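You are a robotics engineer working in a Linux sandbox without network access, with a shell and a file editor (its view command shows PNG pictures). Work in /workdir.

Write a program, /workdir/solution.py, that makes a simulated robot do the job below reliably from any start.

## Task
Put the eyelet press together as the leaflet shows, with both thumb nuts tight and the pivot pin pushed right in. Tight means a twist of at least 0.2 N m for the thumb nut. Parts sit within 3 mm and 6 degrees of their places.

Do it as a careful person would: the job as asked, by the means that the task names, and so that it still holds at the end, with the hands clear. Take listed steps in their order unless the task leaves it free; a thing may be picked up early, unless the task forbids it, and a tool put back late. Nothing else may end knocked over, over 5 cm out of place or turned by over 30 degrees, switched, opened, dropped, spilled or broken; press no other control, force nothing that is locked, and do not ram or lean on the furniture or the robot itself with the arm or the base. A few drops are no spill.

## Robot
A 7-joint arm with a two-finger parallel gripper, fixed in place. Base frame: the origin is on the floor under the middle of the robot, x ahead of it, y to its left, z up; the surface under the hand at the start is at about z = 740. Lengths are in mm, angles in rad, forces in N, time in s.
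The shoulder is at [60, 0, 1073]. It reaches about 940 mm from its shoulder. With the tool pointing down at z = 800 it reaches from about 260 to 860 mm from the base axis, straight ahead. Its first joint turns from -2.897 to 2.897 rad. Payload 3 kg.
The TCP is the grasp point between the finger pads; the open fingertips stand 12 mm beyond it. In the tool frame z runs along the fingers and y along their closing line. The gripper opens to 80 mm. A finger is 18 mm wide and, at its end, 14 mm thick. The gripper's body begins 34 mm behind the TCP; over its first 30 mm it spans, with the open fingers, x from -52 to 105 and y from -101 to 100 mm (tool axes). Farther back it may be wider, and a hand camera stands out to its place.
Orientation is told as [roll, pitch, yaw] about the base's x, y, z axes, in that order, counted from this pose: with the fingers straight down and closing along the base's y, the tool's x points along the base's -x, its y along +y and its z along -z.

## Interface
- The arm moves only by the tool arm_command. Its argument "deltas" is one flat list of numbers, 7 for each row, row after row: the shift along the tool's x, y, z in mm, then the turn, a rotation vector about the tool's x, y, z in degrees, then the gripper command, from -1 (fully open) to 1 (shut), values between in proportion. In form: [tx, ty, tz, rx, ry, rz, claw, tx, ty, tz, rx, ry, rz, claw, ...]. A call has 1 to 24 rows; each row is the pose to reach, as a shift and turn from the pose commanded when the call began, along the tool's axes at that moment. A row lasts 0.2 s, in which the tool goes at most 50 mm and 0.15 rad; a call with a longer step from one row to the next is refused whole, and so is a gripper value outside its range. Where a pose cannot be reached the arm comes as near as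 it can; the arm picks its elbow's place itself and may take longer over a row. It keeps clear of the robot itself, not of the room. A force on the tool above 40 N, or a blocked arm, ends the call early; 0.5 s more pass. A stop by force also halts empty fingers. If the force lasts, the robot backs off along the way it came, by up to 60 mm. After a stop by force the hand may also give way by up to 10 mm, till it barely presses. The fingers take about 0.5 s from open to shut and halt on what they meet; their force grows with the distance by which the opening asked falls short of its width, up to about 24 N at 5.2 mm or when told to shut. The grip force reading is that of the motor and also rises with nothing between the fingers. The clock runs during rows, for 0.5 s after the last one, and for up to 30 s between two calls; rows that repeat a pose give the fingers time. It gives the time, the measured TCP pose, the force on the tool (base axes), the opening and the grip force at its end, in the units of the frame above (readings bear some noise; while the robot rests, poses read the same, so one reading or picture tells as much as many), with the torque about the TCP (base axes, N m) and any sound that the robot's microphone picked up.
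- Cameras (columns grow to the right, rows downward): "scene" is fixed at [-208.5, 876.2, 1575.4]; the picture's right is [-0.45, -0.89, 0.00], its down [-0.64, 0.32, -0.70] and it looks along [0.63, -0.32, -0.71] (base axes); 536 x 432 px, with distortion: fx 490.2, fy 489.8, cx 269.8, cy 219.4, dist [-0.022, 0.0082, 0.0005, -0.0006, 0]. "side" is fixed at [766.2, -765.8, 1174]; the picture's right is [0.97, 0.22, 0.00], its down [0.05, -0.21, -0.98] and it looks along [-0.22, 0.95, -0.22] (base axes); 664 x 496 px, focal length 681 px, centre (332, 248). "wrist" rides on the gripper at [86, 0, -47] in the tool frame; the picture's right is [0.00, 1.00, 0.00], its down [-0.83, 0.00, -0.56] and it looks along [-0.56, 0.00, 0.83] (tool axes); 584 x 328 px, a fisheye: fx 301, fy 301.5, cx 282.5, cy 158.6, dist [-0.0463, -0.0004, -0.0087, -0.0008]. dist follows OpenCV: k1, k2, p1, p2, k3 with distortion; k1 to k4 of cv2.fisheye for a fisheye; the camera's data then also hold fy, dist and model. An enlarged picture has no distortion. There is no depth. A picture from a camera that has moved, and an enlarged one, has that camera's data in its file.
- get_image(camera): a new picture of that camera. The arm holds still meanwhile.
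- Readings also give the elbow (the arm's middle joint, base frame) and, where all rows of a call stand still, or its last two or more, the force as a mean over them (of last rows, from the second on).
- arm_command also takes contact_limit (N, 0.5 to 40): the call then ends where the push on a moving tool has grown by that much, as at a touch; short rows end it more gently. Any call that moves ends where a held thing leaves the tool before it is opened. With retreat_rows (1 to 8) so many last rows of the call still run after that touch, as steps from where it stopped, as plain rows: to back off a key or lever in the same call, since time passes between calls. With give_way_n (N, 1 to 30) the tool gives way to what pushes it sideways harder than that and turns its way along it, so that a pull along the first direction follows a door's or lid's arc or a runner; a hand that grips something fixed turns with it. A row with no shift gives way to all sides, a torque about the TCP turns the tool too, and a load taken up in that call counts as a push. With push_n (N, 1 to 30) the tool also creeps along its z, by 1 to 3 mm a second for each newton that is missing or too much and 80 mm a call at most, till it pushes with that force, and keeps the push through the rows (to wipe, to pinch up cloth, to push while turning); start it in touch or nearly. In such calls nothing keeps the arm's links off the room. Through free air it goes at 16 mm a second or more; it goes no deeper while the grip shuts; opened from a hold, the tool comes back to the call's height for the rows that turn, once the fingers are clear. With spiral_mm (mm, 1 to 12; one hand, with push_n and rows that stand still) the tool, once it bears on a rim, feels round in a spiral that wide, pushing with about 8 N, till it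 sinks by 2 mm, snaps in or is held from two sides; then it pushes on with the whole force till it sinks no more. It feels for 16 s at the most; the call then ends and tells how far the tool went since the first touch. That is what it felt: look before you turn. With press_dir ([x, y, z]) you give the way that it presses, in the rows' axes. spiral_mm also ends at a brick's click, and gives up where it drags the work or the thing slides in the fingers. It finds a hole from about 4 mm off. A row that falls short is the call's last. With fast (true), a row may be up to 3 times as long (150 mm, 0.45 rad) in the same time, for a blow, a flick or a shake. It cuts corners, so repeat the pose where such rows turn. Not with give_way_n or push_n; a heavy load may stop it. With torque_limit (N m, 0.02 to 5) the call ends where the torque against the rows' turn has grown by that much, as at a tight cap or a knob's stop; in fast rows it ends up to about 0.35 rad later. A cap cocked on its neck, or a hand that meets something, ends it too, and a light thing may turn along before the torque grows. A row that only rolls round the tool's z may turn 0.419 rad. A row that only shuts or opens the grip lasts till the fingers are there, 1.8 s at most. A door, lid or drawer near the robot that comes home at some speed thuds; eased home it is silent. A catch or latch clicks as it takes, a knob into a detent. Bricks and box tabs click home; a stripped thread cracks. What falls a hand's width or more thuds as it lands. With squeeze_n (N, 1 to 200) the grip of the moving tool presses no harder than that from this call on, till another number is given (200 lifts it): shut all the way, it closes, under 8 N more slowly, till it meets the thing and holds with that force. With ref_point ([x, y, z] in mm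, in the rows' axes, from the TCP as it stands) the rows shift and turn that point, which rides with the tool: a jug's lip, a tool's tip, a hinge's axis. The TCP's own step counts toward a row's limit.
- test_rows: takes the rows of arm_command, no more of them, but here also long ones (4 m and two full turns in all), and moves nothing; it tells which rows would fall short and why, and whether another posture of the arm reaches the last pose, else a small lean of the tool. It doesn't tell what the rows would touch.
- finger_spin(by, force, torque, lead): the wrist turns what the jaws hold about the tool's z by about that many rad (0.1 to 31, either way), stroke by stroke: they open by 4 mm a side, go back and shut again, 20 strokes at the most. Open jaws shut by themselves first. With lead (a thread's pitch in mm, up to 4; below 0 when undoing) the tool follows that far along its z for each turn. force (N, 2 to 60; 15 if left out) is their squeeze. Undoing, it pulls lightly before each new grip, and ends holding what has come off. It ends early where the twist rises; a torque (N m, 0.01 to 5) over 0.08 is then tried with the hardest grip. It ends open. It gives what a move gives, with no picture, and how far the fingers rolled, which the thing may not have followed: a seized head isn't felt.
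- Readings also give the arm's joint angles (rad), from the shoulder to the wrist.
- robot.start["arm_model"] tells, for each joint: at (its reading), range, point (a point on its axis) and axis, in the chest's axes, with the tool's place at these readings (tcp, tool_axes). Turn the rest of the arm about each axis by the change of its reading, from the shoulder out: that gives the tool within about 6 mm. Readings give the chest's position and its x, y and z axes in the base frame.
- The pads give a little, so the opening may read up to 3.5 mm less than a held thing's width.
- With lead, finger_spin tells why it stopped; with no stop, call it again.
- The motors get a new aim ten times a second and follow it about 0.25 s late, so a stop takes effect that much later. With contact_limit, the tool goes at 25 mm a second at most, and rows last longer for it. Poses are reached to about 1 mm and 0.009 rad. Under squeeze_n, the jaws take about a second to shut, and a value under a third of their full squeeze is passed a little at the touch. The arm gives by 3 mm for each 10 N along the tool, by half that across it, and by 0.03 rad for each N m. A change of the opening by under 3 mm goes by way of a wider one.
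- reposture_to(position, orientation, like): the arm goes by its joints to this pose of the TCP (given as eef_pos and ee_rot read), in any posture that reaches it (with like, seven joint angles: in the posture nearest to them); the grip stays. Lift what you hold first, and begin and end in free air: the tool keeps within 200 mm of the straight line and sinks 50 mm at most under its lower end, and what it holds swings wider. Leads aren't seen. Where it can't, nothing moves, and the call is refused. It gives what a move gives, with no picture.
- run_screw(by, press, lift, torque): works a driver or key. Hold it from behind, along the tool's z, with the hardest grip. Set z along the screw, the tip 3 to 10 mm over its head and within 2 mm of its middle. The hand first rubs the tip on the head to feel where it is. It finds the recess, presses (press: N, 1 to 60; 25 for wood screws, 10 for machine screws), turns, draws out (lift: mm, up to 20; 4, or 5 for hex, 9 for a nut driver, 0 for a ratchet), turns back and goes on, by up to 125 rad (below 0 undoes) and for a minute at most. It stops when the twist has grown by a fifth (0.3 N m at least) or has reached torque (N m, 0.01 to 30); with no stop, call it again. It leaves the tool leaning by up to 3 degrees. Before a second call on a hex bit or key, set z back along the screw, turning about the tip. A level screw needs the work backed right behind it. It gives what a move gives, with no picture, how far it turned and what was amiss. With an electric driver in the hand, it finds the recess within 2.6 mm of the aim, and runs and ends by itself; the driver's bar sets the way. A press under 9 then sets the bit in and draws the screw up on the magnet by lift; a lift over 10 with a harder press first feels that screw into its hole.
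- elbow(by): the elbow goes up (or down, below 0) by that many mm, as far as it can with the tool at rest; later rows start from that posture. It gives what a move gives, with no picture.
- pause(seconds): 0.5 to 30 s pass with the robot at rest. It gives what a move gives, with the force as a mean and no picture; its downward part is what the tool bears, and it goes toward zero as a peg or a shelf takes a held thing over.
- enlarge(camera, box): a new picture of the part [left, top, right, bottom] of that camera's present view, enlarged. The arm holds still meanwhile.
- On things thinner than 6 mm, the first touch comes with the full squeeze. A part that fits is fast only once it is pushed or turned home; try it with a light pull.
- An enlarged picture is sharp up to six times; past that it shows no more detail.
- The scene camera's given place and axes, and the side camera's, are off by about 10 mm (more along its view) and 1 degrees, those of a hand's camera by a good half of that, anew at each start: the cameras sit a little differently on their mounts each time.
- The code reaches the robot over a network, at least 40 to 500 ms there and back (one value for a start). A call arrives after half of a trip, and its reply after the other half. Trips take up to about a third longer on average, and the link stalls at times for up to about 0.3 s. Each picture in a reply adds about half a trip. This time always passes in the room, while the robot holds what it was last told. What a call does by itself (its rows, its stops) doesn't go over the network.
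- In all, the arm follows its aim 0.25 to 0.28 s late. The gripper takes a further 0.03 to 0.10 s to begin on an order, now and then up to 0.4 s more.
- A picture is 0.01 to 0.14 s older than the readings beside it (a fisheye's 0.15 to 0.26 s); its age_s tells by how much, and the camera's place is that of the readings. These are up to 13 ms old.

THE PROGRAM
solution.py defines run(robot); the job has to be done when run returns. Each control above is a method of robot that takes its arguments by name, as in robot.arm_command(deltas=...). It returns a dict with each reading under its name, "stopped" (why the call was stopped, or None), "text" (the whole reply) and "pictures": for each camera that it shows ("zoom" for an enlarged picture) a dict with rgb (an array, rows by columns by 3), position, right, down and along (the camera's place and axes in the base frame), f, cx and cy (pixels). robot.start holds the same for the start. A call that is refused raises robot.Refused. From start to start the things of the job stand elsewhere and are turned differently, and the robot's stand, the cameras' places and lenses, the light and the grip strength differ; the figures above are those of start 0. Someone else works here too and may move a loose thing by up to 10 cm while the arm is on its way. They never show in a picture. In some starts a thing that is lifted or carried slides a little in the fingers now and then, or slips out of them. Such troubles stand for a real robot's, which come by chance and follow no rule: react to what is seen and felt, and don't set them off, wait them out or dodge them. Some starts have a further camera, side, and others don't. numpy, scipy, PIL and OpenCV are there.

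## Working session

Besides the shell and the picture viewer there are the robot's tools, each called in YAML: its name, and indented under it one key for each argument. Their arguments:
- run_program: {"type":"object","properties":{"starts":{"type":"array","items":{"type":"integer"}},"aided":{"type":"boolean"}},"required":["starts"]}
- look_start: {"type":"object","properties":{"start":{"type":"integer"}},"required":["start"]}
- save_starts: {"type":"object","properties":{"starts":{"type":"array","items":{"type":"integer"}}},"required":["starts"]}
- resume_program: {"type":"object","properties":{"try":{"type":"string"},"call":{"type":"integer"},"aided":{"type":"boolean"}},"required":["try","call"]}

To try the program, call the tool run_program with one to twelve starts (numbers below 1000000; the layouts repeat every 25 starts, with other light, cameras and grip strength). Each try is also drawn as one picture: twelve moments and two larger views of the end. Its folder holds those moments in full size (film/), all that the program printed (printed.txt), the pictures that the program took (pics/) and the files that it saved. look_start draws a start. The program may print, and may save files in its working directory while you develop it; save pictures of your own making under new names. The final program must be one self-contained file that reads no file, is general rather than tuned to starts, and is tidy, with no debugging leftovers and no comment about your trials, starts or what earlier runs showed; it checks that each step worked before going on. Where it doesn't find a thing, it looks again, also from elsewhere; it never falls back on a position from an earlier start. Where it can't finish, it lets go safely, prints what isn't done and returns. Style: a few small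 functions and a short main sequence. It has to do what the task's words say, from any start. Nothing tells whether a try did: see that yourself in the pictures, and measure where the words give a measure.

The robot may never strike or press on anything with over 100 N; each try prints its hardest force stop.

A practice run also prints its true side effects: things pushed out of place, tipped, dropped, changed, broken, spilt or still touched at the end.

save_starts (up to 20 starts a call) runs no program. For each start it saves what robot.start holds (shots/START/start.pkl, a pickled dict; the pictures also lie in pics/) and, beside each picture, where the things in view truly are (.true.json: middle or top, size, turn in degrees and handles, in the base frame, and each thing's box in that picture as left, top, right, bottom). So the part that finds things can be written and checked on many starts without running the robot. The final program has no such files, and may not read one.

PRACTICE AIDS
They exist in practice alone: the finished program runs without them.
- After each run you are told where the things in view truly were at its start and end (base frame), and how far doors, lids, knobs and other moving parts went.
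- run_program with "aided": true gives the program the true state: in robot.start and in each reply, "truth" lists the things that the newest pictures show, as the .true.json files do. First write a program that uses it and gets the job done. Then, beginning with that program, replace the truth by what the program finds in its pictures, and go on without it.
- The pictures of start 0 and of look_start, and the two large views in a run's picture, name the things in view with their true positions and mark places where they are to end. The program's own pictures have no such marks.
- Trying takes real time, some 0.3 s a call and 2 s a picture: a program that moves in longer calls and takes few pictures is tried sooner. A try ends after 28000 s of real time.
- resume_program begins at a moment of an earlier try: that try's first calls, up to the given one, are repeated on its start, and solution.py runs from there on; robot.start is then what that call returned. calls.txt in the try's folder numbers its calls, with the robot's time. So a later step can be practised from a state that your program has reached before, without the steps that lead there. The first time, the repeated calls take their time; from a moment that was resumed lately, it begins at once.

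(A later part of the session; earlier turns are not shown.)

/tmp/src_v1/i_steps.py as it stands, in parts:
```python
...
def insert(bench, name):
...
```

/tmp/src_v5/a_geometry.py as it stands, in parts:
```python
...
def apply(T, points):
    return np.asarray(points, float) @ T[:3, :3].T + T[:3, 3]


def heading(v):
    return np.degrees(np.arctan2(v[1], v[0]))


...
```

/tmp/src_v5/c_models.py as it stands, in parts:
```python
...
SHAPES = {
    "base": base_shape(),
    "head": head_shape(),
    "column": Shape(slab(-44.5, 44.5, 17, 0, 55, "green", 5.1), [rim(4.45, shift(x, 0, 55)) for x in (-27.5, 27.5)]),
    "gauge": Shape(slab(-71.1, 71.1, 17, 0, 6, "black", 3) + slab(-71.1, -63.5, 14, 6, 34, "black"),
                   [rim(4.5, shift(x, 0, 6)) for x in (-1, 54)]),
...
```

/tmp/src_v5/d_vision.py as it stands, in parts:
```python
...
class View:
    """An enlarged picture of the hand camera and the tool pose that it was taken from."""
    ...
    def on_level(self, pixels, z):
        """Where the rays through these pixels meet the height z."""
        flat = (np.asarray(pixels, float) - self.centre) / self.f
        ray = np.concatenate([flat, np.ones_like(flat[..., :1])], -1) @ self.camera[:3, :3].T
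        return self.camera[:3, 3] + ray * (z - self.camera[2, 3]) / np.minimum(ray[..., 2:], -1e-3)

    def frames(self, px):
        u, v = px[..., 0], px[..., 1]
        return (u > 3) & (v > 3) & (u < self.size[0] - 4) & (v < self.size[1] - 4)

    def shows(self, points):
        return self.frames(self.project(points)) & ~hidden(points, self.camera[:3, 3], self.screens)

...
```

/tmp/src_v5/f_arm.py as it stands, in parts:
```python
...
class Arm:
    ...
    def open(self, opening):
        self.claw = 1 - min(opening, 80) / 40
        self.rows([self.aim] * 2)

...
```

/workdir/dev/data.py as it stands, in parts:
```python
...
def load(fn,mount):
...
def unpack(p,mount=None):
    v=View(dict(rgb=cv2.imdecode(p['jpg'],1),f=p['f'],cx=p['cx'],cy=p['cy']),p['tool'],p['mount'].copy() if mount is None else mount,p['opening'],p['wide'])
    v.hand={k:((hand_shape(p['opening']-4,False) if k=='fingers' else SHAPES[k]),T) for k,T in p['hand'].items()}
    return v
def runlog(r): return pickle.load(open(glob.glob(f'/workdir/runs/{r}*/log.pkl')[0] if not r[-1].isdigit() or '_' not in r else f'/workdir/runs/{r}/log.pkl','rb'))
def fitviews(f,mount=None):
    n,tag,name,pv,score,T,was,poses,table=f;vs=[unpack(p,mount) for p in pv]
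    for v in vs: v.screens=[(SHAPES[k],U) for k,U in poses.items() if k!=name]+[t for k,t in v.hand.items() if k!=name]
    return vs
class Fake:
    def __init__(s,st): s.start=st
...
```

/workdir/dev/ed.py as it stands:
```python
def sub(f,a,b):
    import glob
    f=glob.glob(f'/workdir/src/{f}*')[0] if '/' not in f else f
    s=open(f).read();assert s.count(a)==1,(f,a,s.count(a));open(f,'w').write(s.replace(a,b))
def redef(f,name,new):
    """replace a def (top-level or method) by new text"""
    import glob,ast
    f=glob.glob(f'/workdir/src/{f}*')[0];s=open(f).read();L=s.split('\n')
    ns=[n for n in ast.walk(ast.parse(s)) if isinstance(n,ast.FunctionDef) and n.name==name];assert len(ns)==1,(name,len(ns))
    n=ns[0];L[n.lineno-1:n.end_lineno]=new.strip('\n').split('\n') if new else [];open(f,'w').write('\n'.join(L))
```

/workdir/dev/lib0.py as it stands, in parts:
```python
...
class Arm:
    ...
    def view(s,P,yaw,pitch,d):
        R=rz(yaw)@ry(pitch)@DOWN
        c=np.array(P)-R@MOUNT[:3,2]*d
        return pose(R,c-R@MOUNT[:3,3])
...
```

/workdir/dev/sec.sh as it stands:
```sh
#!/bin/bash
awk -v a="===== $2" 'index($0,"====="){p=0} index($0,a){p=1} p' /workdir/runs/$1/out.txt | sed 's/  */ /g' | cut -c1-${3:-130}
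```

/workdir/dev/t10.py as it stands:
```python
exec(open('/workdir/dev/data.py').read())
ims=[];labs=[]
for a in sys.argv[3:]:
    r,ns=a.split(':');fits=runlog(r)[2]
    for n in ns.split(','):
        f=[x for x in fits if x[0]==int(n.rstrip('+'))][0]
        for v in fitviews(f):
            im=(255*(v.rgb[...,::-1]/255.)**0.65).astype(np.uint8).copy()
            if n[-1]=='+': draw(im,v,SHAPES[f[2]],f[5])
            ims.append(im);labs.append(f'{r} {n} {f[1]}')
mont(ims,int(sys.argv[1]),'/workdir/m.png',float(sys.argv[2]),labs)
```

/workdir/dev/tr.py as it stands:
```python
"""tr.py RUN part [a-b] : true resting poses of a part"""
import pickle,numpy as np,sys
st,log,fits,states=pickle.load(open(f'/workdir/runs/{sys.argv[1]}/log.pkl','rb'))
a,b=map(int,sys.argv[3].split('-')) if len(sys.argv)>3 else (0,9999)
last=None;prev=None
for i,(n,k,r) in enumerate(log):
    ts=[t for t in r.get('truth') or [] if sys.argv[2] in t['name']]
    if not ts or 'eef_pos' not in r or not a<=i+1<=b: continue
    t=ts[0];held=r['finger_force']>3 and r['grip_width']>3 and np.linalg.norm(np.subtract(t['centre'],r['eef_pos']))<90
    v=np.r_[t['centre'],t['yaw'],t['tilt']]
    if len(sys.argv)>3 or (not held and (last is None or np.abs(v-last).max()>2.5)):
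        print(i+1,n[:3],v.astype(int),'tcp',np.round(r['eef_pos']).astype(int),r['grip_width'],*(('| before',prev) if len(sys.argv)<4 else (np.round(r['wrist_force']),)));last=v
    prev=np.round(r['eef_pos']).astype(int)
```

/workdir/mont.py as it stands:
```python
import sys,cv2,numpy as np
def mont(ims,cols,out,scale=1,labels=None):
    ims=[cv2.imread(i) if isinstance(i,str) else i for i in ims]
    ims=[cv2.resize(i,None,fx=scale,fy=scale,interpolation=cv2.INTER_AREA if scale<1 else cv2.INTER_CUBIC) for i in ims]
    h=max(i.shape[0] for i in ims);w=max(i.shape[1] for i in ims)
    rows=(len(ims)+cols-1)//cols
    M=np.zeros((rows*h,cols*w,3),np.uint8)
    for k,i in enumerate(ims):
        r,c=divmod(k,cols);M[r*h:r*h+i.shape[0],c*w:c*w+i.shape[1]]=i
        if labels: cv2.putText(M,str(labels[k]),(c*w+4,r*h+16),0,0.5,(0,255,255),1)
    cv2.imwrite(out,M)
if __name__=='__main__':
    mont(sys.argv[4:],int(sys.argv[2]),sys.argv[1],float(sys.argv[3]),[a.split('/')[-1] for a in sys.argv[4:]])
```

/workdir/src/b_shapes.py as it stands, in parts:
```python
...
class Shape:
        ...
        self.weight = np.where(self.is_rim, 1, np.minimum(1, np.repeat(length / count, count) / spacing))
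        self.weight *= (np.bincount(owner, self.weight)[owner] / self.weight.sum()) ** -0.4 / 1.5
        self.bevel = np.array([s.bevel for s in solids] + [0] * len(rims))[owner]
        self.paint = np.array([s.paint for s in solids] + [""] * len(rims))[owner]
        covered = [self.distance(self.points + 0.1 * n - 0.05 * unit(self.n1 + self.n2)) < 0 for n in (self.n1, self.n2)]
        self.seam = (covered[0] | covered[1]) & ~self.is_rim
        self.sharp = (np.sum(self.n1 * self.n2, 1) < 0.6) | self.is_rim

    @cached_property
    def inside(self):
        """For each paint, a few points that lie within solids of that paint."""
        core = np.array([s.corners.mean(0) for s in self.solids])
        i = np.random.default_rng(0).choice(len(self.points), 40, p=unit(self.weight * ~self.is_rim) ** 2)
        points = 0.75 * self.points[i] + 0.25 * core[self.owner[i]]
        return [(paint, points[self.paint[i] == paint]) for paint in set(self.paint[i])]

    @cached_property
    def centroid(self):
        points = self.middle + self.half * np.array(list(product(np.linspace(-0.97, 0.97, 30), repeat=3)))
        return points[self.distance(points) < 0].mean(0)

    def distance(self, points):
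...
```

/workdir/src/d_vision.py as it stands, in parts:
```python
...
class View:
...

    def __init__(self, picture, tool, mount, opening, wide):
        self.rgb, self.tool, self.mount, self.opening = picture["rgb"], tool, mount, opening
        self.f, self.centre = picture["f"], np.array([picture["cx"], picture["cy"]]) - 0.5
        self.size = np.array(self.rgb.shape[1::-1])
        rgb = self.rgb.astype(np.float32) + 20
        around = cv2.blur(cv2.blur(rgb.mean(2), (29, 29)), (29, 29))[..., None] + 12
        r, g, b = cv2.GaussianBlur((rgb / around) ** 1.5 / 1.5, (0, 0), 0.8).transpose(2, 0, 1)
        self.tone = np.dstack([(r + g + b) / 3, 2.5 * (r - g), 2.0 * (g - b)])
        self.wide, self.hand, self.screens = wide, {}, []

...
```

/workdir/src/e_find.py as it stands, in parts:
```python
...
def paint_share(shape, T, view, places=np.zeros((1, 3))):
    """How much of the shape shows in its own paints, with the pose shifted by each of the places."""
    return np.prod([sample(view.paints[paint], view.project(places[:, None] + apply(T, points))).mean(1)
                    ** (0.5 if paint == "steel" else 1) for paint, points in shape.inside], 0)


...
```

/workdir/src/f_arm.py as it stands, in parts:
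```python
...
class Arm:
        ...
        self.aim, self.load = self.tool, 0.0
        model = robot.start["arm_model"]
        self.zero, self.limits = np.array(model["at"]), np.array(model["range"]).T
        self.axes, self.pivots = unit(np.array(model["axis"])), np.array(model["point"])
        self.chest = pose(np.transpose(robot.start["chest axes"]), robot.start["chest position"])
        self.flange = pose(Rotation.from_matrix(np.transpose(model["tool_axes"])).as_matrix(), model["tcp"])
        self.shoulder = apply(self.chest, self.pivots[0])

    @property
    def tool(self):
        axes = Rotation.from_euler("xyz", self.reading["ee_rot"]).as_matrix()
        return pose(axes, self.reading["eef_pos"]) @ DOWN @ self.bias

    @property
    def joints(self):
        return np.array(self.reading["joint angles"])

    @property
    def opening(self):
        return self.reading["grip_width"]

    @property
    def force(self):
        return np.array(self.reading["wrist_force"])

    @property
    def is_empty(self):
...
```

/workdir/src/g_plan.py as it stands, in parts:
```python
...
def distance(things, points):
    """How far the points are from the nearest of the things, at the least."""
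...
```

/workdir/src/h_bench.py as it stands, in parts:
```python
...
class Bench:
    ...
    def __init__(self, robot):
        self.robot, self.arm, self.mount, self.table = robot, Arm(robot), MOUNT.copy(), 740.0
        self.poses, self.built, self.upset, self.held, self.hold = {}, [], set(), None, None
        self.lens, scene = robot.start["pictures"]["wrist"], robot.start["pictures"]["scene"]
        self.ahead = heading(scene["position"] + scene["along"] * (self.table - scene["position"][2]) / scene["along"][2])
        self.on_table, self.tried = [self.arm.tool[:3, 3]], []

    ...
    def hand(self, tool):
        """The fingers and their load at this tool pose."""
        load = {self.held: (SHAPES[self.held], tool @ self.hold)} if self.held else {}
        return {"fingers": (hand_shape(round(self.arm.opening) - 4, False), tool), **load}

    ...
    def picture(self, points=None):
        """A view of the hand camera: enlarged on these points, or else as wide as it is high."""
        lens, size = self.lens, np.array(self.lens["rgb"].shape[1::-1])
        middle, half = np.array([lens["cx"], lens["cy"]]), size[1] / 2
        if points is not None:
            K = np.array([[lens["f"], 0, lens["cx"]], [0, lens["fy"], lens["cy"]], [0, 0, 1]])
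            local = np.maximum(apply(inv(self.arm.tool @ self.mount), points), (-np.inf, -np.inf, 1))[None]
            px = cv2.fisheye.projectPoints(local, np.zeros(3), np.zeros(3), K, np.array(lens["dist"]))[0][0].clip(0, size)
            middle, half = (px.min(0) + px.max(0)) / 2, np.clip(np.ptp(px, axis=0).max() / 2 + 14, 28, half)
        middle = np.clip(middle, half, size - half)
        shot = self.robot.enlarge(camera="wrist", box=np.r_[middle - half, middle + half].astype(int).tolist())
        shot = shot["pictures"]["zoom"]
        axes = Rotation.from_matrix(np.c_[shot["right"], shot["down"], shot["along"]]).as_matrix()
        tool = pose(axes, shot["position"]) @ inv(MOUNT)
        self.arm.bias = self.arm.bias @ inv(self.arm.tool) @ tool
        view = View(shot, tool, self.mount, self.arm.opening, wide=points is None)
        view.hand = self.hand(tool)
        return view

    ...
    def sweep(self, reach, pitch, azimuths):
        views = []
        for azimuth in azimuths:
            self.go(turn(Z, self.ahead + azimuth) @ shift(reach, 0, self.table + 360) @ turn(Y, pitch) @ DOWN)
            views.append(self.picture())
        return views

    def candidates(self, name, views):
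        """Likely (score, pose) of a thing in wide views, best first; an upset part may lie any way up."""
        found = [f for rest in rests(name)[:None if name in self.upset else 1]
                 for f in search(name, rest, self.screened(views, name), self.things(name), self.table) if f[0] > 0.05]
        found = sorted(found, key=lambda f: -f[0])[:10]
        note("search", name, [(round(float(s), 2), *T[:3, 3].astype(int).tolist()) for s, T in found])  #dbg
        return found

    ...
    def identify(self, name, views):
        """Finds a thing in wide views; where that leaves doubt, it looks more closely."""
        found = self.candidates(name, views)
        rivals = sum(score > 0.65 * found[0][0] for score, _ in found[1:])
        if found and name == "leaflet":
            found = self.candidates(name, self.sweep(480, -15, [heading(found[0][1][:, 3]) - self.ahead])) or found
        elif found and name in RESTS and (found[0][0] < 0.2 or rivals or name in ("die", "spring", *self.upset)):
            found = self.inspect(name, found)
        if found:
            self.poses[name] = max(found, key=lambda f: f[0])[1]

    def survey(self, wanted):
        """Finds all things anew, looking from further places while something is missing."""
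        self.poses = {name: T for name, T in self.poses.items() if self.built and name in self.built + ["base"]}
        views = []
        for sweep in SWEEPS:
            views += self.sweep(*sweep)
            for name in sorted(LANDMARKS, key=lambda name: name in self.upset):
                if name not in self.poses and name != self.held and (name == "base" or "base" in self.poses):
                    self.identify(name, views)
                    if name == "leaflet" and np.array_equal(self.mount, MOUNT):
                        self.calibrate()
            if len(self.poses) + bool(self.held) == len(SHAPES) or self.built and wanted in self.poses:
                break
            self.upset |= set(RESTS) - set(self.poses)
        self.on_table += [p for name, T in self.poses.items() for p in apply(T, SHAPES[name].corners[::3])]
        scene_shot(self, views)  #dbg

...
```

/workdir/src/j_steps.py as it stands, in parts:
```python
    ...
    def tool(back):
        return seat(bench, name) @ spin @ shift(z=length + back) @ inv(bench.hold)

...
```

View /workdir/m.png

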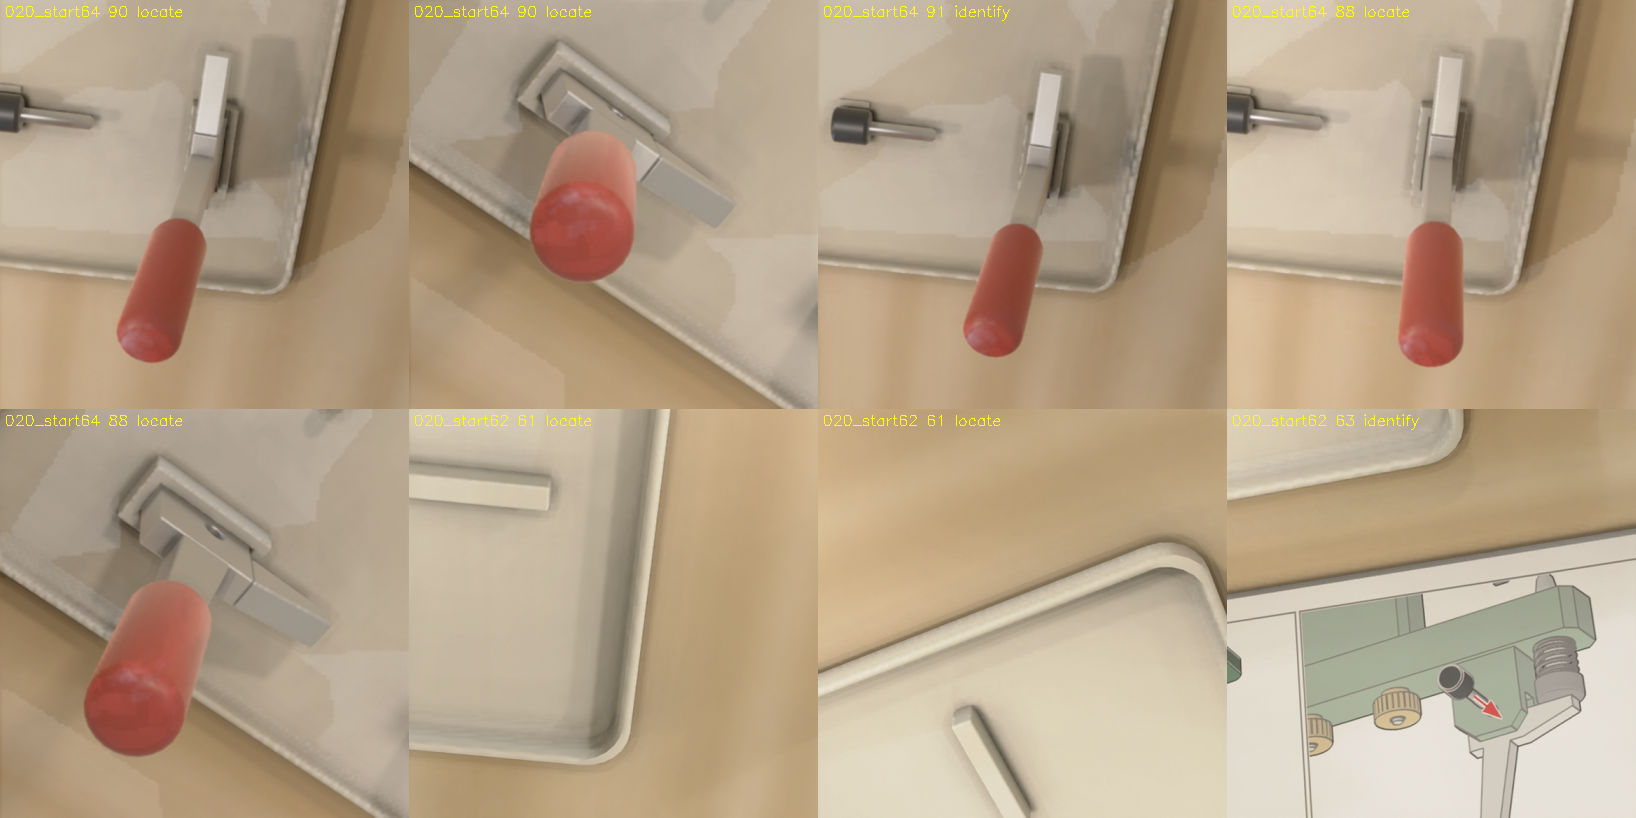

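```bash
cd /workdir && cat > dev/t21.py <<'E'
"""wood colour over the views of a run"""
exec(open('/workdir/dev/data.py').read())
for r in sys.argv[1:]:
    st,log,fits,states=runlog(r);out=[]
    P=[f for f in fits if f[1]=='survey'][0][7]
    for f in fits[:60]:
        if f[1]=='hold': continue
        for v in fitviews(f):
            px=np.array(list(product(range(10,580,24),repeat=2)));p=v.on_level(px,740)
            th=[(SHAPES[n],P[n]) for n in P];d=distance(th,p+2*Z)
            v.screens=th+list(v.hand.values());ok=(d>20)&(d<120)&v.shows(p)&v.frames(px)
            if ok.sum()<20: continue
            r_,g,b=np.log(v.rgb[px[ok,1],px[ok,0]]+6.).T
            out.append([v.wide,np.median((r_+g+b)/3),np.median(r_-g),np.median(g-b)])
    o=np.array(out);print(r,len(o))
    for w in (1,0): print('  wide' if w else '  close',*[np.percentile(o[o[:,0]==w,k],[0,10,50,90,100]) for k in (1,2,3)])
E
python dev/t21.py 020_start62 020_start64 020_start53 019_start40 020_start61; python - <<'E'
import pickle
st,log,fits,states=pickle.load(open('/workdir/runs/020_start62/log.pkl','rb'))
print([t for t in st['truth']][:3]); print({t['name'] for l in log for t in l[2].get('truth') or []})
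E
```

```text
020_start62 49
  wide [4.96 4.98 5.01 5.03 5.04] [0.19 0.19 0.2  0.21 0.21] [0.34 0.34 0.35 0.35 0.35]
  close [4.6  4.84 4.98 5.06 5.1 ] [0.19 0.19 0.2  0.21 0.22] [0.32 0.33 0.35 0.37 0.41]
020_start64 56
  wide [4.86 4.87 4.91 5.01 5.05] [0.2  0.2  0.21 0.22 0.22] [0.33 0.33 0.33 0.33 0.33]
  close [4.54 4.68 4.83 4.92 4.99] [0.2  0.2  0.22 0.22 0.23] [0.3  0.32 0.35 0.37 0.38]
020_start53 48
  wide [4.79 4.82 4.85 4.95 4.97] [0.23 0.23 0.24 0.24 0.24] [0.36 0.36 0.37 0.37 0.37]
  close [4.56 4.65 4.76 4.96 5.03] [0.22 0.23 0.24 0.25 0.26] [0.35 0.36 0.39 0.4  0.42]
019_start40 51
  wide [4.68 4.7  4.79 4.86 4.99] [0.26 0.26 0.26 0.27 0.27] [0.35 0.35 0.36 0.37 0.38]
  close [4.49 4.58 4.71 4.8  4.86] [0.24 0.25 0.26 0.27 0.28] [0.31 0.34 0.37 0.39 0.4 ]
020_start61 53
  wide [4.73 4.73 4.75 4.89 4.95] [0.25 0.25 0.26 0.26 0.26] [0.39 0.4  0.41 0.42 0.42]
  close [4.27 4.41 4.64 4.89 5.11] [0.17 0.26 0.26 0.28 0.3 ] [0.4  0.4  0.44 0.45 0.48]
[{'name': 'press base', 'centre': [647.0, 60.0, 801.0], 'size': [215.0, 85.0, 123.0], 'yaw': -92.0, 'tilt': 0, 'foot_top_z': [740.0, 863.0]}, {'name': 'lower die', 'centre': [735.0, 36.0, 754.0], 'size': [20.0, 20.0, 29.0], 'yaw': -179.0, 'tilt': 0, 'foot_top_z': [740.0, 769.0]}, {'name': 'edge gauge', 'centre': [554.0, 429.0, 769.0], 'size': [142.0, 34.0, 34.0], 'yaw': 124.0, 'tilt': 0, 'foot_top_z': [752.0, 786.0]}]
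{'narrow cream tray', 'return spring', 'lower die', 'press ram', 'press lever', 'pivot pin', 'eyelet press leaflet', 'thumb nut', 'wide cream tray', 'skirt on a hanger', 'press base', 'edge gauge', 'press head', 'column block'}
```

```bash
cd /workdir && cat > /tmp/e4.py <<'E'
import sys; sys.path.insert(0,'/workdir/dev')
from ed import *
sub('d_','''    @cached_property
    def paints(self):
        """For each paint, how much each pixel looks like it (0 to 1), judged against the table's wood."""
        r, g, b = np.log(cv2.GaussianBlur(self.rgb.astype(np.float32), (0, 0), 1.2) + 6).transpose(2, 0, 1)
        light, red, yellow = (v - np.median(v[::4, ::4]) for v in ((r + g + b) / 3, r - g, g - b))
''','''    @property
    def hues(self):
        """How light, how red and how yellow each pixel is."""
        r, g, b = np.log(cv2.GaussianBlur(self.rgb.astype(np.float32), (0, 0), 1.2) + 6).transpose(2, 0, 1)
        return np.array([(r + g + b) / 3, r - g, g - b])

    @cached_property
    def paints(self):
        """For each paint, how much each pixel looks like it (0 to 1), judged against the table's wood."""
        light, red, yellow = self.hues - self.wood[:, None, None]
''')
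sub('d_','''    def __init__(self, picture, tool, mount, opening, wide):
        self.rgb, self.tool, self.mount, self.opening = picture["rgb"], tool, mount, opening
''','''    def __init__(self, picture, tool, mount, wood, wide):
        self.rgb, self.tool, self.mount, self.wood = picture["rgb"], tool, mount, wood
''')
sub('h_','View(shot, tool, self.mount, self.arm.opening, wide=points is None)','View(shot, tool, self.mount, self.wood, wide=points is None)\n        view.opening = self.arm.opening  #dbg')
sub('h_','self.on_table, self.tried = [self.arm.tool[:3, 3]], []','self.on_table, self.tried, self.wood = [self.arm.tool[:3, 3]], [], np.zeros(3, np.float32)')
sub('h_','''            views += self.sweep(*sweep)
''','''            views += self.sweep(*sweep)
            self.wood[:] = np.median([view.hues[:, ::4, ::4] for view in views[1:4]], (0, 2, 3))
''')
sub('h_','''        if found and name == "leaflet":
            found = self.candidates(name, self.sweep(480, -15, [heading(found[0][1][:, 3]) - self.ahead])) or found
        elif found''','''        if found''')
sub('/workdir/dev/data.py',"mount,p['opening'],p['wide'])","mount,WOOD,p['wide'])")
sub('/workdir/dev/data.py',"def runlog(r): return","WOOD=np.zeros(3,np.float32)\ndef runlog(r):\n    L=runlog0(r);S=[f for f in L[2] if f[1]=='survey']\n    if S: WOOD[:]=np.median([unpack(p).hues[:,::4,::4] for p in S[0][3][1:4]],(0,2,3))\n    return L\ndef runlog0(r): return")
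E
python /tmp/e4.py
cat >> dev/data.py <<'E'
import re
TN={'die':'lower die','gauge':'edge gauge','column':'column block','head':'press head','nut':'thumb nut','spring':'return spring','ram':'press ram','lever':'press lever','pin':'pivot pin'}
def fitcalls(r): return {int(m[2]):int(m[1]) for m in re.finditer(r'^(\d+) \d+s \[(\d+)\]',open(f'/workdir/runs/{r}/out.txt').read(),re.M)}
def truth_at(log,c,name):
    for l in log[:c][::-1]:
        ts=[t for t in l[2].get('truth') or [] if t['name']==TN[name.split()[0]]]
        if ts: return ts
    return []
def boxmid(name,T): p=apply(T,SHAPES[name].corners);return (p.max(0)+p.min(0))/2
def miss(name,T,ts): return min([min(norm(apply(T,SHAPES[name].middle)-t['centre']),norm(boxmid(name,T)-t['centre'])) for t in ts],default=999)
E
cat > dev/t22.py <<'E'
"""scores and paint shares of close fits, true and false"""
exec(open('/workdir/dev/data.py').read())
R=[]
for d in sorted(glob.glob(f'/workdir/runs/{sys.argv[1]}*/log.pkl')):
    r=d.split('/')[-2];st,log,fits,states=runlog(r);C=fitcalls(r);seen=set()
    for f in fits:
        if f[1] not in('identify','locate'): continue
        key=(f[1],f[2],*(f[5][:2,3]/10).round())
        if key in seen: continue
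        seen.add(key);ts=truth_at(log,C[f[0]],f[2]);vs=fitviews(f)
        R.append((r,f[0],f[1],f[2].split()[0],miss(f[2],f[5],ts),f[4],max(paint_share(SHAPES[f[2]],f[5],v)[0] for v in vs),ts[0]['tilt'] if ts else -1))
pickle.dump(R,open(f'/tmp/sc{sys.argv[1]}.pkl','wb'))
E
export OMP_NUM_THREADS=1; python dev/t22.py 019 & python dev/t22.py 020; wait
cat > dev/t22b.py <<'E'
import pickle,numpy as np,glob
np.set_printoptions(precision=2,suppress=True,linewidth=200)
R=sum([pickle.load(open(f,'rb')) for f in glob.glob('/tmp/sc0*.pkl')],[])
for n in 'die gauge column head nut spring ram lever pin'.split():
    for lab,c in(('true',lambda m:m<4),('near',lambda m:4<=m<25),('false',lambda m:m>=25)):
        a=np.array([(r[5],r[6]) for r in R if r[3]==n and c(r[4]) and r[5]>0.12])
        if len(a): print(n,lab,len(a),'score',np.percentile(a[:,0],[0,10,50,90,100]),'paint',np.percentile(a[:,1],[0,10,50,90,100]))
E
python dev/t22b.py
```

```text
die true 71 score [0.12 0.27 0.45 0.53 0.57] paint [0.29 0.36 0.49 0.61 0.64]
die near 5 score [0.14 0.15 0.18 0.26 0.27] paint [0.31 0.36 0.51 0.61 0.61]
die false 19 score [0.12 0.15 0.2  0.26 0.29] paint [0.   0.1  0.39 0.83 0.92]
gauge true 51 score [0.22 0.42 0.5  0.55 0.6 ] paint [0.77 0.88 0.98 1.   1.  ]
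gauge near 11 score [0.18 0.19 0.28 0.47 0.5 ] paint [0.15 0.86 0.93 1.   1.  ]
gauge false 2 score [0.25 0.26 0.29 0.33 0.34] paint [0.52 0.54 0.6  0.65 0.67]
column true 73 score [0.29 0.43 0.52 0.58 0.61] paint [0.81 0.95 1.   1.   1.  ]
column near 12 score [0.13 0.16 0.18 0.28 0.29] paint [0.68 0.81 0.92 1.   1.  ]
column false 4 score [0.2  0.2  0.26 0.33 0.34] paint [0.11 0.12 0.23 0.33 0.35]
head true 33 score [0.34 0.41 0.51 0.56 0.59] paint [0.   0.67 0.88 0.99 1.  ]
nut true 81 score [0.16 0.48 0.57 0.63 0.67] paint [0.99 1.   1.   1.   1.  ]
nut near 4 score [0.16 0.16 0.17 0.19 0.19] paint [0.99 0.99 1.   1.   1.  ]
spring true 40 score [0.35 0.4  0.47 0.52 0.56] paint [0.52 0.69 0.82 0.9  0.97]
spring near 2 score [0.12 0.13 0.14 0.15 0.16] paint [0.5  0.54 0.67 0.81 0.84]
spring false 15 score [0.12 0.14 0.17 0.28 0.33] paint [0.   0.07 0.39 0.55 0.67]
ram true 44 score [0.41 0.46 0.51 0.55 0.59] paint [0.02 0.06 0.27 0.45 0.53]
ram near 4 score [0.14 0.17 0.26 0.3  0.31] paint [0.   0.02 0.16 0.34 0.37]
ram false 52 score [0.14 0.16 0.2  0.26 0.31] paint [0.   0.   0.01 0.15 0.43]
lever true 43 score [0.29 0.33 0.38 0.46 0.52] paint [0.36 0.39 0.48 0.64 0.72]
lever near 12 score [0.12 0.12 0.15 0.22 0.39] paint [0.   0.   0.18 0.55 0.64]
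lever false 62 score [0.12 0.12 0.15 0.28 0.33] paint [0.   0.   0.   0.12 0.4 ]
pin true 34 score [0.37 0.46 0.53 0.58 0.62] paint [0.19 0.31 0.43 0.6  0.79]
pin near 5 score [0.15 0.25 0.42 0.46 0.48] paint [0.16 0.19 0.3  0.48 0.57]
pin false 2 score [0.16 0.16 0.19 0.22 0.22] paint [0.42 0.42 0.44 0.45 0.46]
```

```bash
cd /workdir && sh dev/sec.sh 020_start53 ram 150 | head -28; sh dev/sec.sh 020_start57 column 150 | head -24; sh dev/sec.sh 020_start65 die 150 | grep -A14 CHAOS;  python dev/tr.py 020_start53 ram; python dev/tr.py 020_start57 column; python dev/tr.py 020_start65 die
```

```text
415 963s ===== ram real 1375
422 978s [59] locate ram score 0.53 moved [-0.44 0.11 0.43] [1.05 0.33 0.58]
422 978s plan ram seat cost 3.42 0.87 2.35 slant (0, 0) at [-3.83 0. 13.21] z [ 0.77 0. -0.64] x [-0.64 0. -0.77]
427 1000s [60] last ram score 0.59 moved [ 0.43 0.95 -0.05] [-0.35 0.02 -0.09]
430 1009s down [0.13 0.62 0.57]
432 1014s lifted 26 24.7 43.2
434 1017s TROUBLE CHAOS drop ram 60 35.38
436 1020s TROUBLE ram it is not in the fingers
445 1036s [61] locate ram score 0.32 moved [ 4.4 -3.1 0.51] [-0.19 0.36 3.55]
445 1036s plan ram seat cost 3.58 0.53 4.31 slant (0, 0) at [-6.58 0. 12.39] z [ 0.94 0. -0.34] x [-0.34 0. -0.94]
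450 1056s [62] last ram score 0.29 moved [-0.28 0.2 0.18] [-1.18 1.07 0.3 ]
453 1065s down [ 0.53 -0.33 -0.08]
454 1067s TROUBLE ram it is not in the fingers
463 1084s [63] locate ram score 0.02 moved [ 1.63 4.42 -0.37] [ 0.4 -0.15 6.96]
468 1096s search ram [(0.37, 661, 6, 752), (0.23, 652, -608, 755), (0.2, 659, -3, 751), (0.2, 613, -612, 753), (0.19, 661, 11, 753), (0.17, 615, -547,
471 1104s [64] identify ram score 0.57 at [657.27 -18.33 748.62]
479 1122s [65] locate ram score 0.48 moved [-0.31 -1.87 3.16] [-3.07 0.04 0.11]
479 1122s plan ram seat cost 3.07 inf 2.45 slant (0, 0) at [ 0. 0. 10.] z [ 0. 0. -1.] x [-1. 0. 0.]
479 1122s TROUBLE ram there is no way to hold it
487 1150s [66] locate ram score 0.51 moved [ 0.4 1.45 -3.58] [ 5.38 -0.61 0.01]
487 1150s plan ram seat cost 3.07 inf 2.45 slant (0, 0) at [ 0. 0. 10.] z [ 0. 0. -1.] x [-1. 0. 0.]
487 1150s TROUBLE ram there is no way to hold it
495 1179s [67] locate ram score 0.54 moved [-0.4 -0.61 2.03] [-1.99 -1.75 -0.18]
495 1179s plan ram seat cost 3.07 inf 2.45 slant (0, 0) at [ 0. 0. 10.] z [ 0. 0. -1.] x [-1. 0. 0.]
495 1179s TROUBLE ram there is no way to hold it
503 1210s [68] locate ram score 0.5 moved [-0. -0.04 -0.18] [-0.99 -1.83 -0.18]
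503 1210s plan ram seat cost 3.07 inf 2.45 slant (0, 0) at [ 0. 0. 10.] z [ 0. 0. -1.] x [-1. 0. 0.]
503 1210s TROUBLE ram there is no way to hold it
174 377s ===== column real 662
178 383s [23] locate column score 0.44 moved [1.08 0.28 0.01] [-0. -0. -0.06]
178 383s plan column seat cost 1.94 0.3 2.15 slant (0, 0) at [ 0. 0. 54.] z [ 0. 0. -1.] x [ 1. -0. 0.]
181 395s [24] last column score 0.59 moved [-1.19 0.2 -0.02] [ 0. -0. -0.06]
188 408s down [ 0.13 0.75 -0.53]
190 412s lifted 34 33.8 26.0
192 414s TROUBLE CHAOS drop column 0 -26.78
194 417s TROUBLE column it is not in the fingers
200 428s [25] locate column score 0.02 moved [1.55 0.71 0.06] [-0.11 -1.66 -3.68]
204 436s search column [(0.25, 775, 220, 789), (0.24, 754, 250, 757), (0.22, 813, 254, 757), (0.2, 780, 255, 740), (0.2, 780, 255, 740), (0.2, 754, 26
206 444s [26] identify column score 0.27 at [776.95 264.41 767.53]
208 447s [27] identify column score 0.29 at [775.95 240.94 785.33]
210 451s [28] identify column score 0.26 at [777.53 264.95 767.53]
212 454s [29] identify column score 0.31 at [850.61 259.72 758.96]
216 461s [30] locate column score 0.21 moved [-1.73 2.64 -0.5 ] [ 6.78 -8.4 2.41]
216 461s plan column table cost 6.41 10.56 41.07 slant (0, -35) at [ 38.45 -20.22 27.5 ] z [-0.34 0.94 -0. ] x [ 0.94 0.34 -0. ]
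219 498s [31] last column score 0.26 moved [-0.83 -1.12 -0.03] [-0.78 0.93 -0.58]
221 502s TROUBLE column something is in the way
227 510s [32] locate column score 0.17 moved [-0.14 -0.2 -1.06] [ 0.3 2.4 -1.51]
233 519s search column [(0.23, 775, 266, 740), (0.23, 775, 266, 740), (0.2, 773, 268, 792), (0.2, 546, 28, 786), (0.19, 780, 215, 785), (0.19, 738, 27
236 528s [33] identify column score 0.28 at [776.26 239.96 786.21]
238 534s [34] identify column score 0.25 at [779.5 256.09 758.75]
240 539s [35] identify column score 0.1 at [556.36 58.04 785.81]
242 546s [36] identify column score 0.26 at [778.36 263.99 767.53]
69 150s TROUBLE CHAOS drop die 0 -12.85
71 153s TROUBLE die it is not in the fingers
80 167s [9] locate die score 0.02 moved [0.99 0.03 0.05] [-0.4 0.24 0.56]
85 177s search die [(0.2, 659, 355, 749), (0.18, 653, 364, 765), (0.15, 752, 249, 772), (0.13, 650, 369, 771), (0.11, 649, 367, 742), (0.11, 870, 287,
88 192s [10] identify die score 0.47 at [653.63 368.06 749.35]
96 210s [11] locate die score 0.5 moved [-0.02 0.49 -0.83] [1.03 0.66 0.24]
96 210s plan die seat cost 2.92 inf inf slant (0, 0) at [ 0. 0. 22.] z [ 0. 0. -1.] x [-1. 0. 0.]
96 210s TROUBLE die there is no way to hold it
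104 245s [12] locate die score 0.48 moved [-0. -0.14 0.01] [-0.69 0.91 0.25]
104 245s plan die seat cost 2.92 inf inf slant (0, 0) at [ 0. 0. 22.] z [ 0. 0. -1.] x [-1. 0. 0.]
104 245s TROUBLE die there is no way to hold it
112 282s [13] locate die score 0.49 moved [ 0.01 0.42 -0. ] [-0.29 1.08 0.05]
112 282s plan die seat cost 2.92 inf inf slant (0, 0) at [ 0. 0. 22.] z [ 0. 0. -1.] x [-1. 0. 0.]
112 282s TROUBLE die there is no way to hold it
120 317s [14] locate die score 0.48 moved [ 0.27 -0.34 -0.31] [-0.64 0.66 -0.34]
1 rep [678  -9 749 133  83] tcp [ 609 -254 1100] 80.0 | before None
435 arm [676 -20 750 139  83] tcp [707  18 858] 79.6 | before [707  18 858]
454 arm [657 -18 749   4  83] tcp [710  15 760] 0.0 | before [710  15 761]
1 rep [748 192 767  68   0] tcp [ 593   -1 1077] 79.9 | before None
193 arm [776 257 779  96   0] tcp [748 192 835] 80.2 | before [748 192 834]
1 rep [722 448 754  84   0] tcp [ 531  -49 1132] 79.8 | before None
70 arm [ 653  368  750 -152   91] tcp [722 446 809] 79.9 | before [721 446 809]
```

```bash
cd /workdir && python dev/t10.py 4 0.7 020_start53:61+,65 020_start57:30 020_start65:11
```

```text
(no output)
```

View /workdir/m.png

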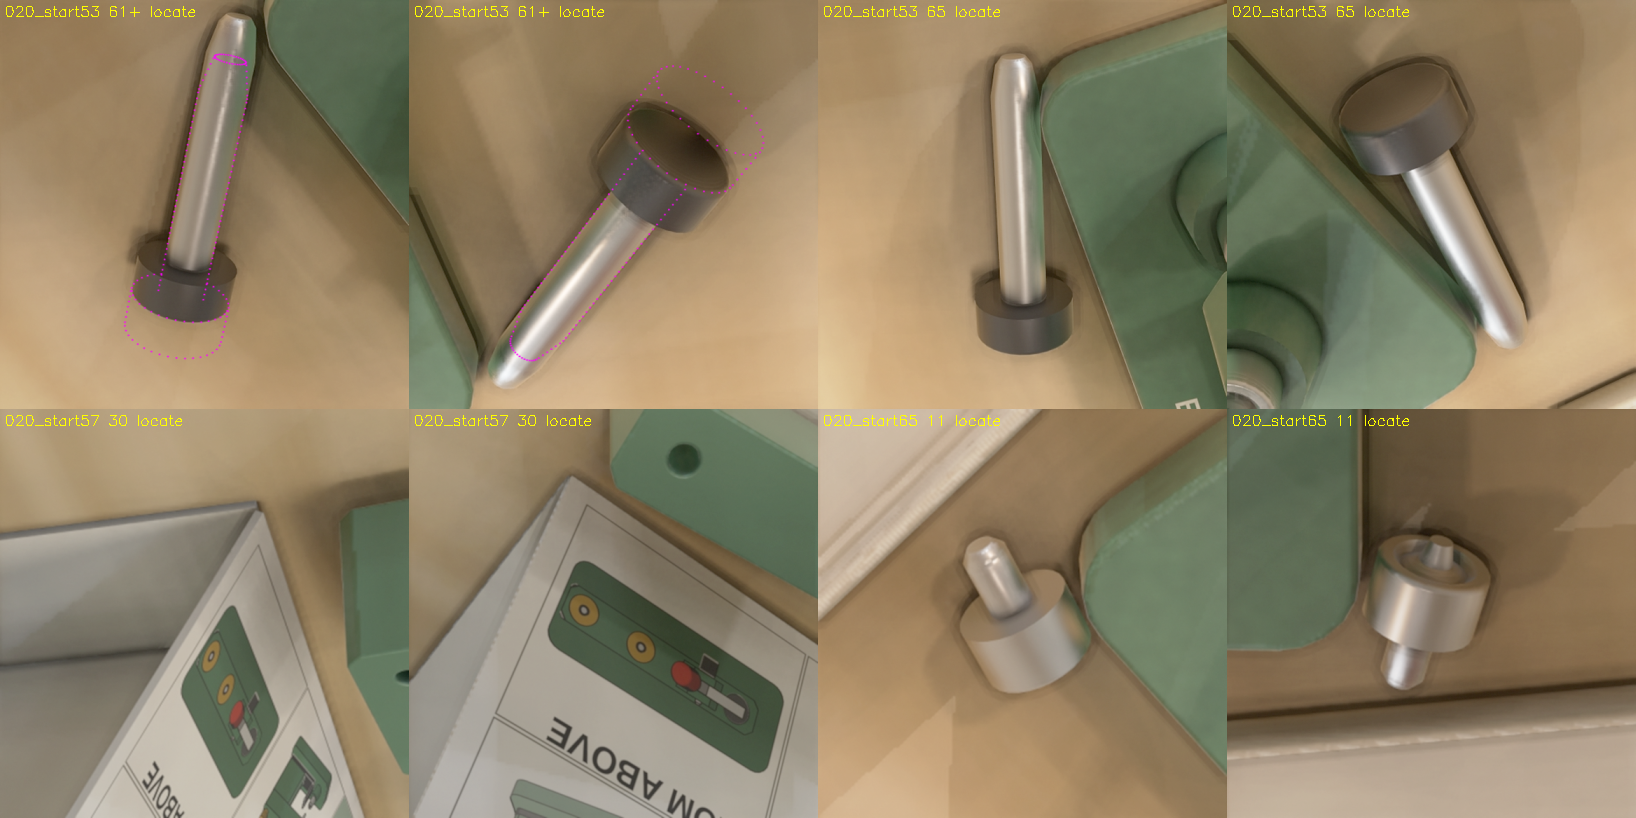

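```bash
cd /workdir && f(){ sh dev/sec.sh $1 "$2" 125 | grep -v "search\|identify\|last \|press " | head -$3; }; f 020_start68 ram 30 | tail -22;  python dev/tr.py 020_start68 ram | head -4; f 020_start60 ram 50 | tail -26; f 020_start65 pin 32 | tail -22
```

```text
586 1282s plan ram table cost 3.21 0.54 21.96 slant (0, 0) at [ -4.92 0. -15.13] z [ 0.98 0. -0.17] x [-0.17 0. -0.98]
597 1315s down [ 3.57 -1.05 -19.29]
597 1315s TROUBLE ram the fingers did not get round it
606 1328s [75] locate ram score 0.28 moved [ 0.43 5.03 -6.49] [9.61 4.19 3.58]
606 1328s plan ram table cost 3.2 1.1 22.11 slant (0, 0) at [ -5. 0. -16.] z [1. 0. 0.] x [ 0. 0. -1.]
618 1364s down [ 0.15 -0.53 0.14]
620 1368s lifted 12 10.9 35.6
625 1380s [77] hold ram score 0.32 moved [ 0.26 -0.04 -6.37] [ 0.01 20.22 -0.01]
628 1389s set down [-1.91 0.75 -0.47]
639 1408s [78] locate ram score 0.54 moved [-1.05 0.57 -1.45] [ 0.55 -0.2 0.25]
639 1408s plan ram seat cost 4.37 6.74 5.34 slant (0, 0) at [-2.5 0. 17.33] z [ 0.5 0. -0.87] x [-0.87 0. -0.5 ]
649 1440s down [ 4.49 -0.01 -2.81]
649 1440s TROUBLE ram the fingers did not get round it
659 1458s [80] locate ram score 0.54 moved [ 0.05 0.15 -0.17] [ 1.43 -0.31 -0.14]
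659 1458s plan ram seat cost 3.66 9.21 5.36 slant (0, 0) at [-2.5 0. 14.33] z [ 0.5 0. -0.87] x [-0.87 0. -0.5 ]
672 1492s down [ 3.91 0.83 -2.78]
672 1492s TROUBLE ram the fingers did not get round it
682 1510s [82] locate ram score 0.51 moved [-0.24 -0.13 0.2 ] [ 1.34 -0.58 -0.19]
682 1510s plan ram seat cost 3.66 11.7 5.36 slant (0, 0) at [-2.5 0. 14.33] z [ 0.5 0. -0.87] x [-0.87 0. -0.5 ]
694 1544s down [ 3.78 -0.23 -2.81]
694 1544s TROUBLE ram the fingers did not get round it
704 1562s [84] locate ram score 0.54 moved [ 0.29 0.34 -0.51] [ 0.45 -0.35 -0.09]
1 rep [ 811  207  758 -170   91] tcp [ 655   79 1101] 80.0 | before None
576 arm [ 811  214  758 -163   91] tcp [808 216 824] 80.0 | before [808 217 823]
629 arm [ 601  165  750 -116   83] tcp [592 169 755] 24.3 | before [592 169 755]
758 arm [650 447 837 106   2] tcp [648 448 881] 37.8 | before [648 448 884]
667 1578s [86] locate ram score 0.56 moved [-2.92 -0.06 0.36] [-0.35 -1.32 -1.14]
667 1578s plan ram seat cost 4.4 3.64 2.5 slant (0, 0) at [-5.5 0. 16.53] z [ 0.5 0. -0.87] x [-0.87 0. -0.5 ]
679 1612s down [ 2.16 0.01 -1.27]
681 1616s lifted 26 24.3 20.9
687 1626s [89] hold ram score 0.29 moved [-2.78 -0.71 0.96] [ 0.66 -3.92 -0.77]
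691 1632s [91] hold ram score 0.41 moved [ 0.18 -0.09 0.01] [ 0.1 0.03 -0.33]
694 1638s sink [-0.25 0.21 55.26] [ 0.52 -0.76 -1.2 ] 0.2
695 1644s sink [-0.15 1.01 43.47] [ 1.19 -0.14 2.6 ] 0.21
696 1650s sink [-0.25 1.02 43.47] [0.11 0.09 2.6 ] 0.21
697 1650s [92] hold ram score 0.4 moved [ 0.08 0.07 -0.05] [-0.06 0.01 -0.09]
700 1658s sink [-0.15 0.58 43.56] [-0.41 -0.96 3.6 ] 0.3
701 1658s [93] hold ram score 0.41 moved [ 0.1 -0. -0.04] [ 0.01 0.01 -0.14]
704 1667s sink [-0.18 0.77 43.54] [ 0.12 -0.72 2.9 ] 0.32
707 1675s sink [-0.32 1.46 43.51] [ 1.43 -0.67 2.6 ] 0.14
710 1683s sink [-0.17 1.59 43.71] [0.85 0.41 3.2 ] 0.14
713 1692s sink [-1.74 0.17 43.66] [ 1.13 -0.73 3. ] 0.4
716 1700s sink [ 0.66 -0.85 17.5 ] [2.79 2.4 2.3 ] 0.29
717 1704s sink [ 0.75 -0.94 16.68] [1.98 0.58 3. ] 0.32
718 1708s sink [ 0.86 -0.74 16.18] [0.82 0.11 2.5 ] 0.32
719 1708s [94] hold ram score 0.32 moved [-4.81 0.21 1.87] [-0.21 -7.13 0. ]
722 1715s sink [ 3.48 -0.33 13.38] [0.85 1.21 3.3 ] 7.26
723 1718s sink [ 3.69 -0.25 12.78] [1. 0.79 2.8 ] 7.26
724 1718s [95] hold ram score 0.38 moved [0.06 0.14 0.09] [-0.14 0.04 0.05]
727 1726s sink [3.84 0.07 9.64] [1.85 3.81 0.9 ] 7.27
728 1729s sink [4.39 0.4 5.57] [ 0.56 1.34 -0.7 ] 6.88
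729 1730s sink [4.73 0.49 1.29] [2.01 1.68 0.4 ] 6.99
881 2385s lifted 16 14.6 40.0
887 2399s [128] hold pin score 0.27 moved [-0.99 0.1 -1.4 ] [-0.05 -2.8 -0.2 ]
891 2407s [130] hold pin score 0.35 moved [0.26 0.05 0.46] [-0. 2.02 -0.12]
897 2416s sink [ 0.15 0.09 25.93] [ 0.38 -0.8 0.81] 0.23
898 2422s sink [-0.82 -1.46 14.34] [ 0.95 -1.5 0.25] 0.14
899 2425s sink [-0.49 -2.07 4.26] [-0.49 -1.9 2.55] 0.14
900 2427s sink [-0.97 -2.13 0.8 ] [-1.52 -1.4 1.6 ] 0.23
901 2429s sink [-0.9 -2.33 -1.84] [ 0.24 -0.1 2.11] 0.19
902 2431s sink [-0.7 -2.37 -3.56] [-1.87 0.7 4.13] 0.2
903 2433s sink [-0.7 -2.37 -3.56] [-0.64 -0.9 4.35] 0.2
903 2433s TROUBLE pin it went past its seat
910 2460s [131] hold pin score 0.47 moved [-0.03 -0.11 0.02] [ 0.04 -0.01 0.23]
913 2470s set down [-1.18 -0.17 0.29]
924 2492s [132] locate pin score 0.47 moved [ 1.07 0.49 -0.62] [ 0.23 -0.6 0.06]
924 2492s plan pin seat cost 4.25 0.07 1.88 slant (0, 0) at [-10.83 0. 15.91] z [ 0.98 0. -0.17] x [-0.17 0. -0.98]
933 2516s down [-0.21 -0.4 0.09]
935 2521s lifted 16 14.5 39.7
939 2528s [135] hold pin score 0.58 moved [-0.06 -0.16 -0.25] [ 0.04 0.01 -0.39]
944 2545s [136] hold pin score 0.59 moved [ 0.05 0.04 -0.08] [-0.03 -0. 0.04]
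950 2554s sink [-0.23 0.14 28.23] [-0.51 -1.1 2.54] 0.16
951 2556s sink [-0.65 0.02 27.28] [-0.57 0.1 4.68] 0.08
952 2558s sink [-0.65 0.29 27.3 ] [ 0.24 -1.09 5.59] 0.18
```

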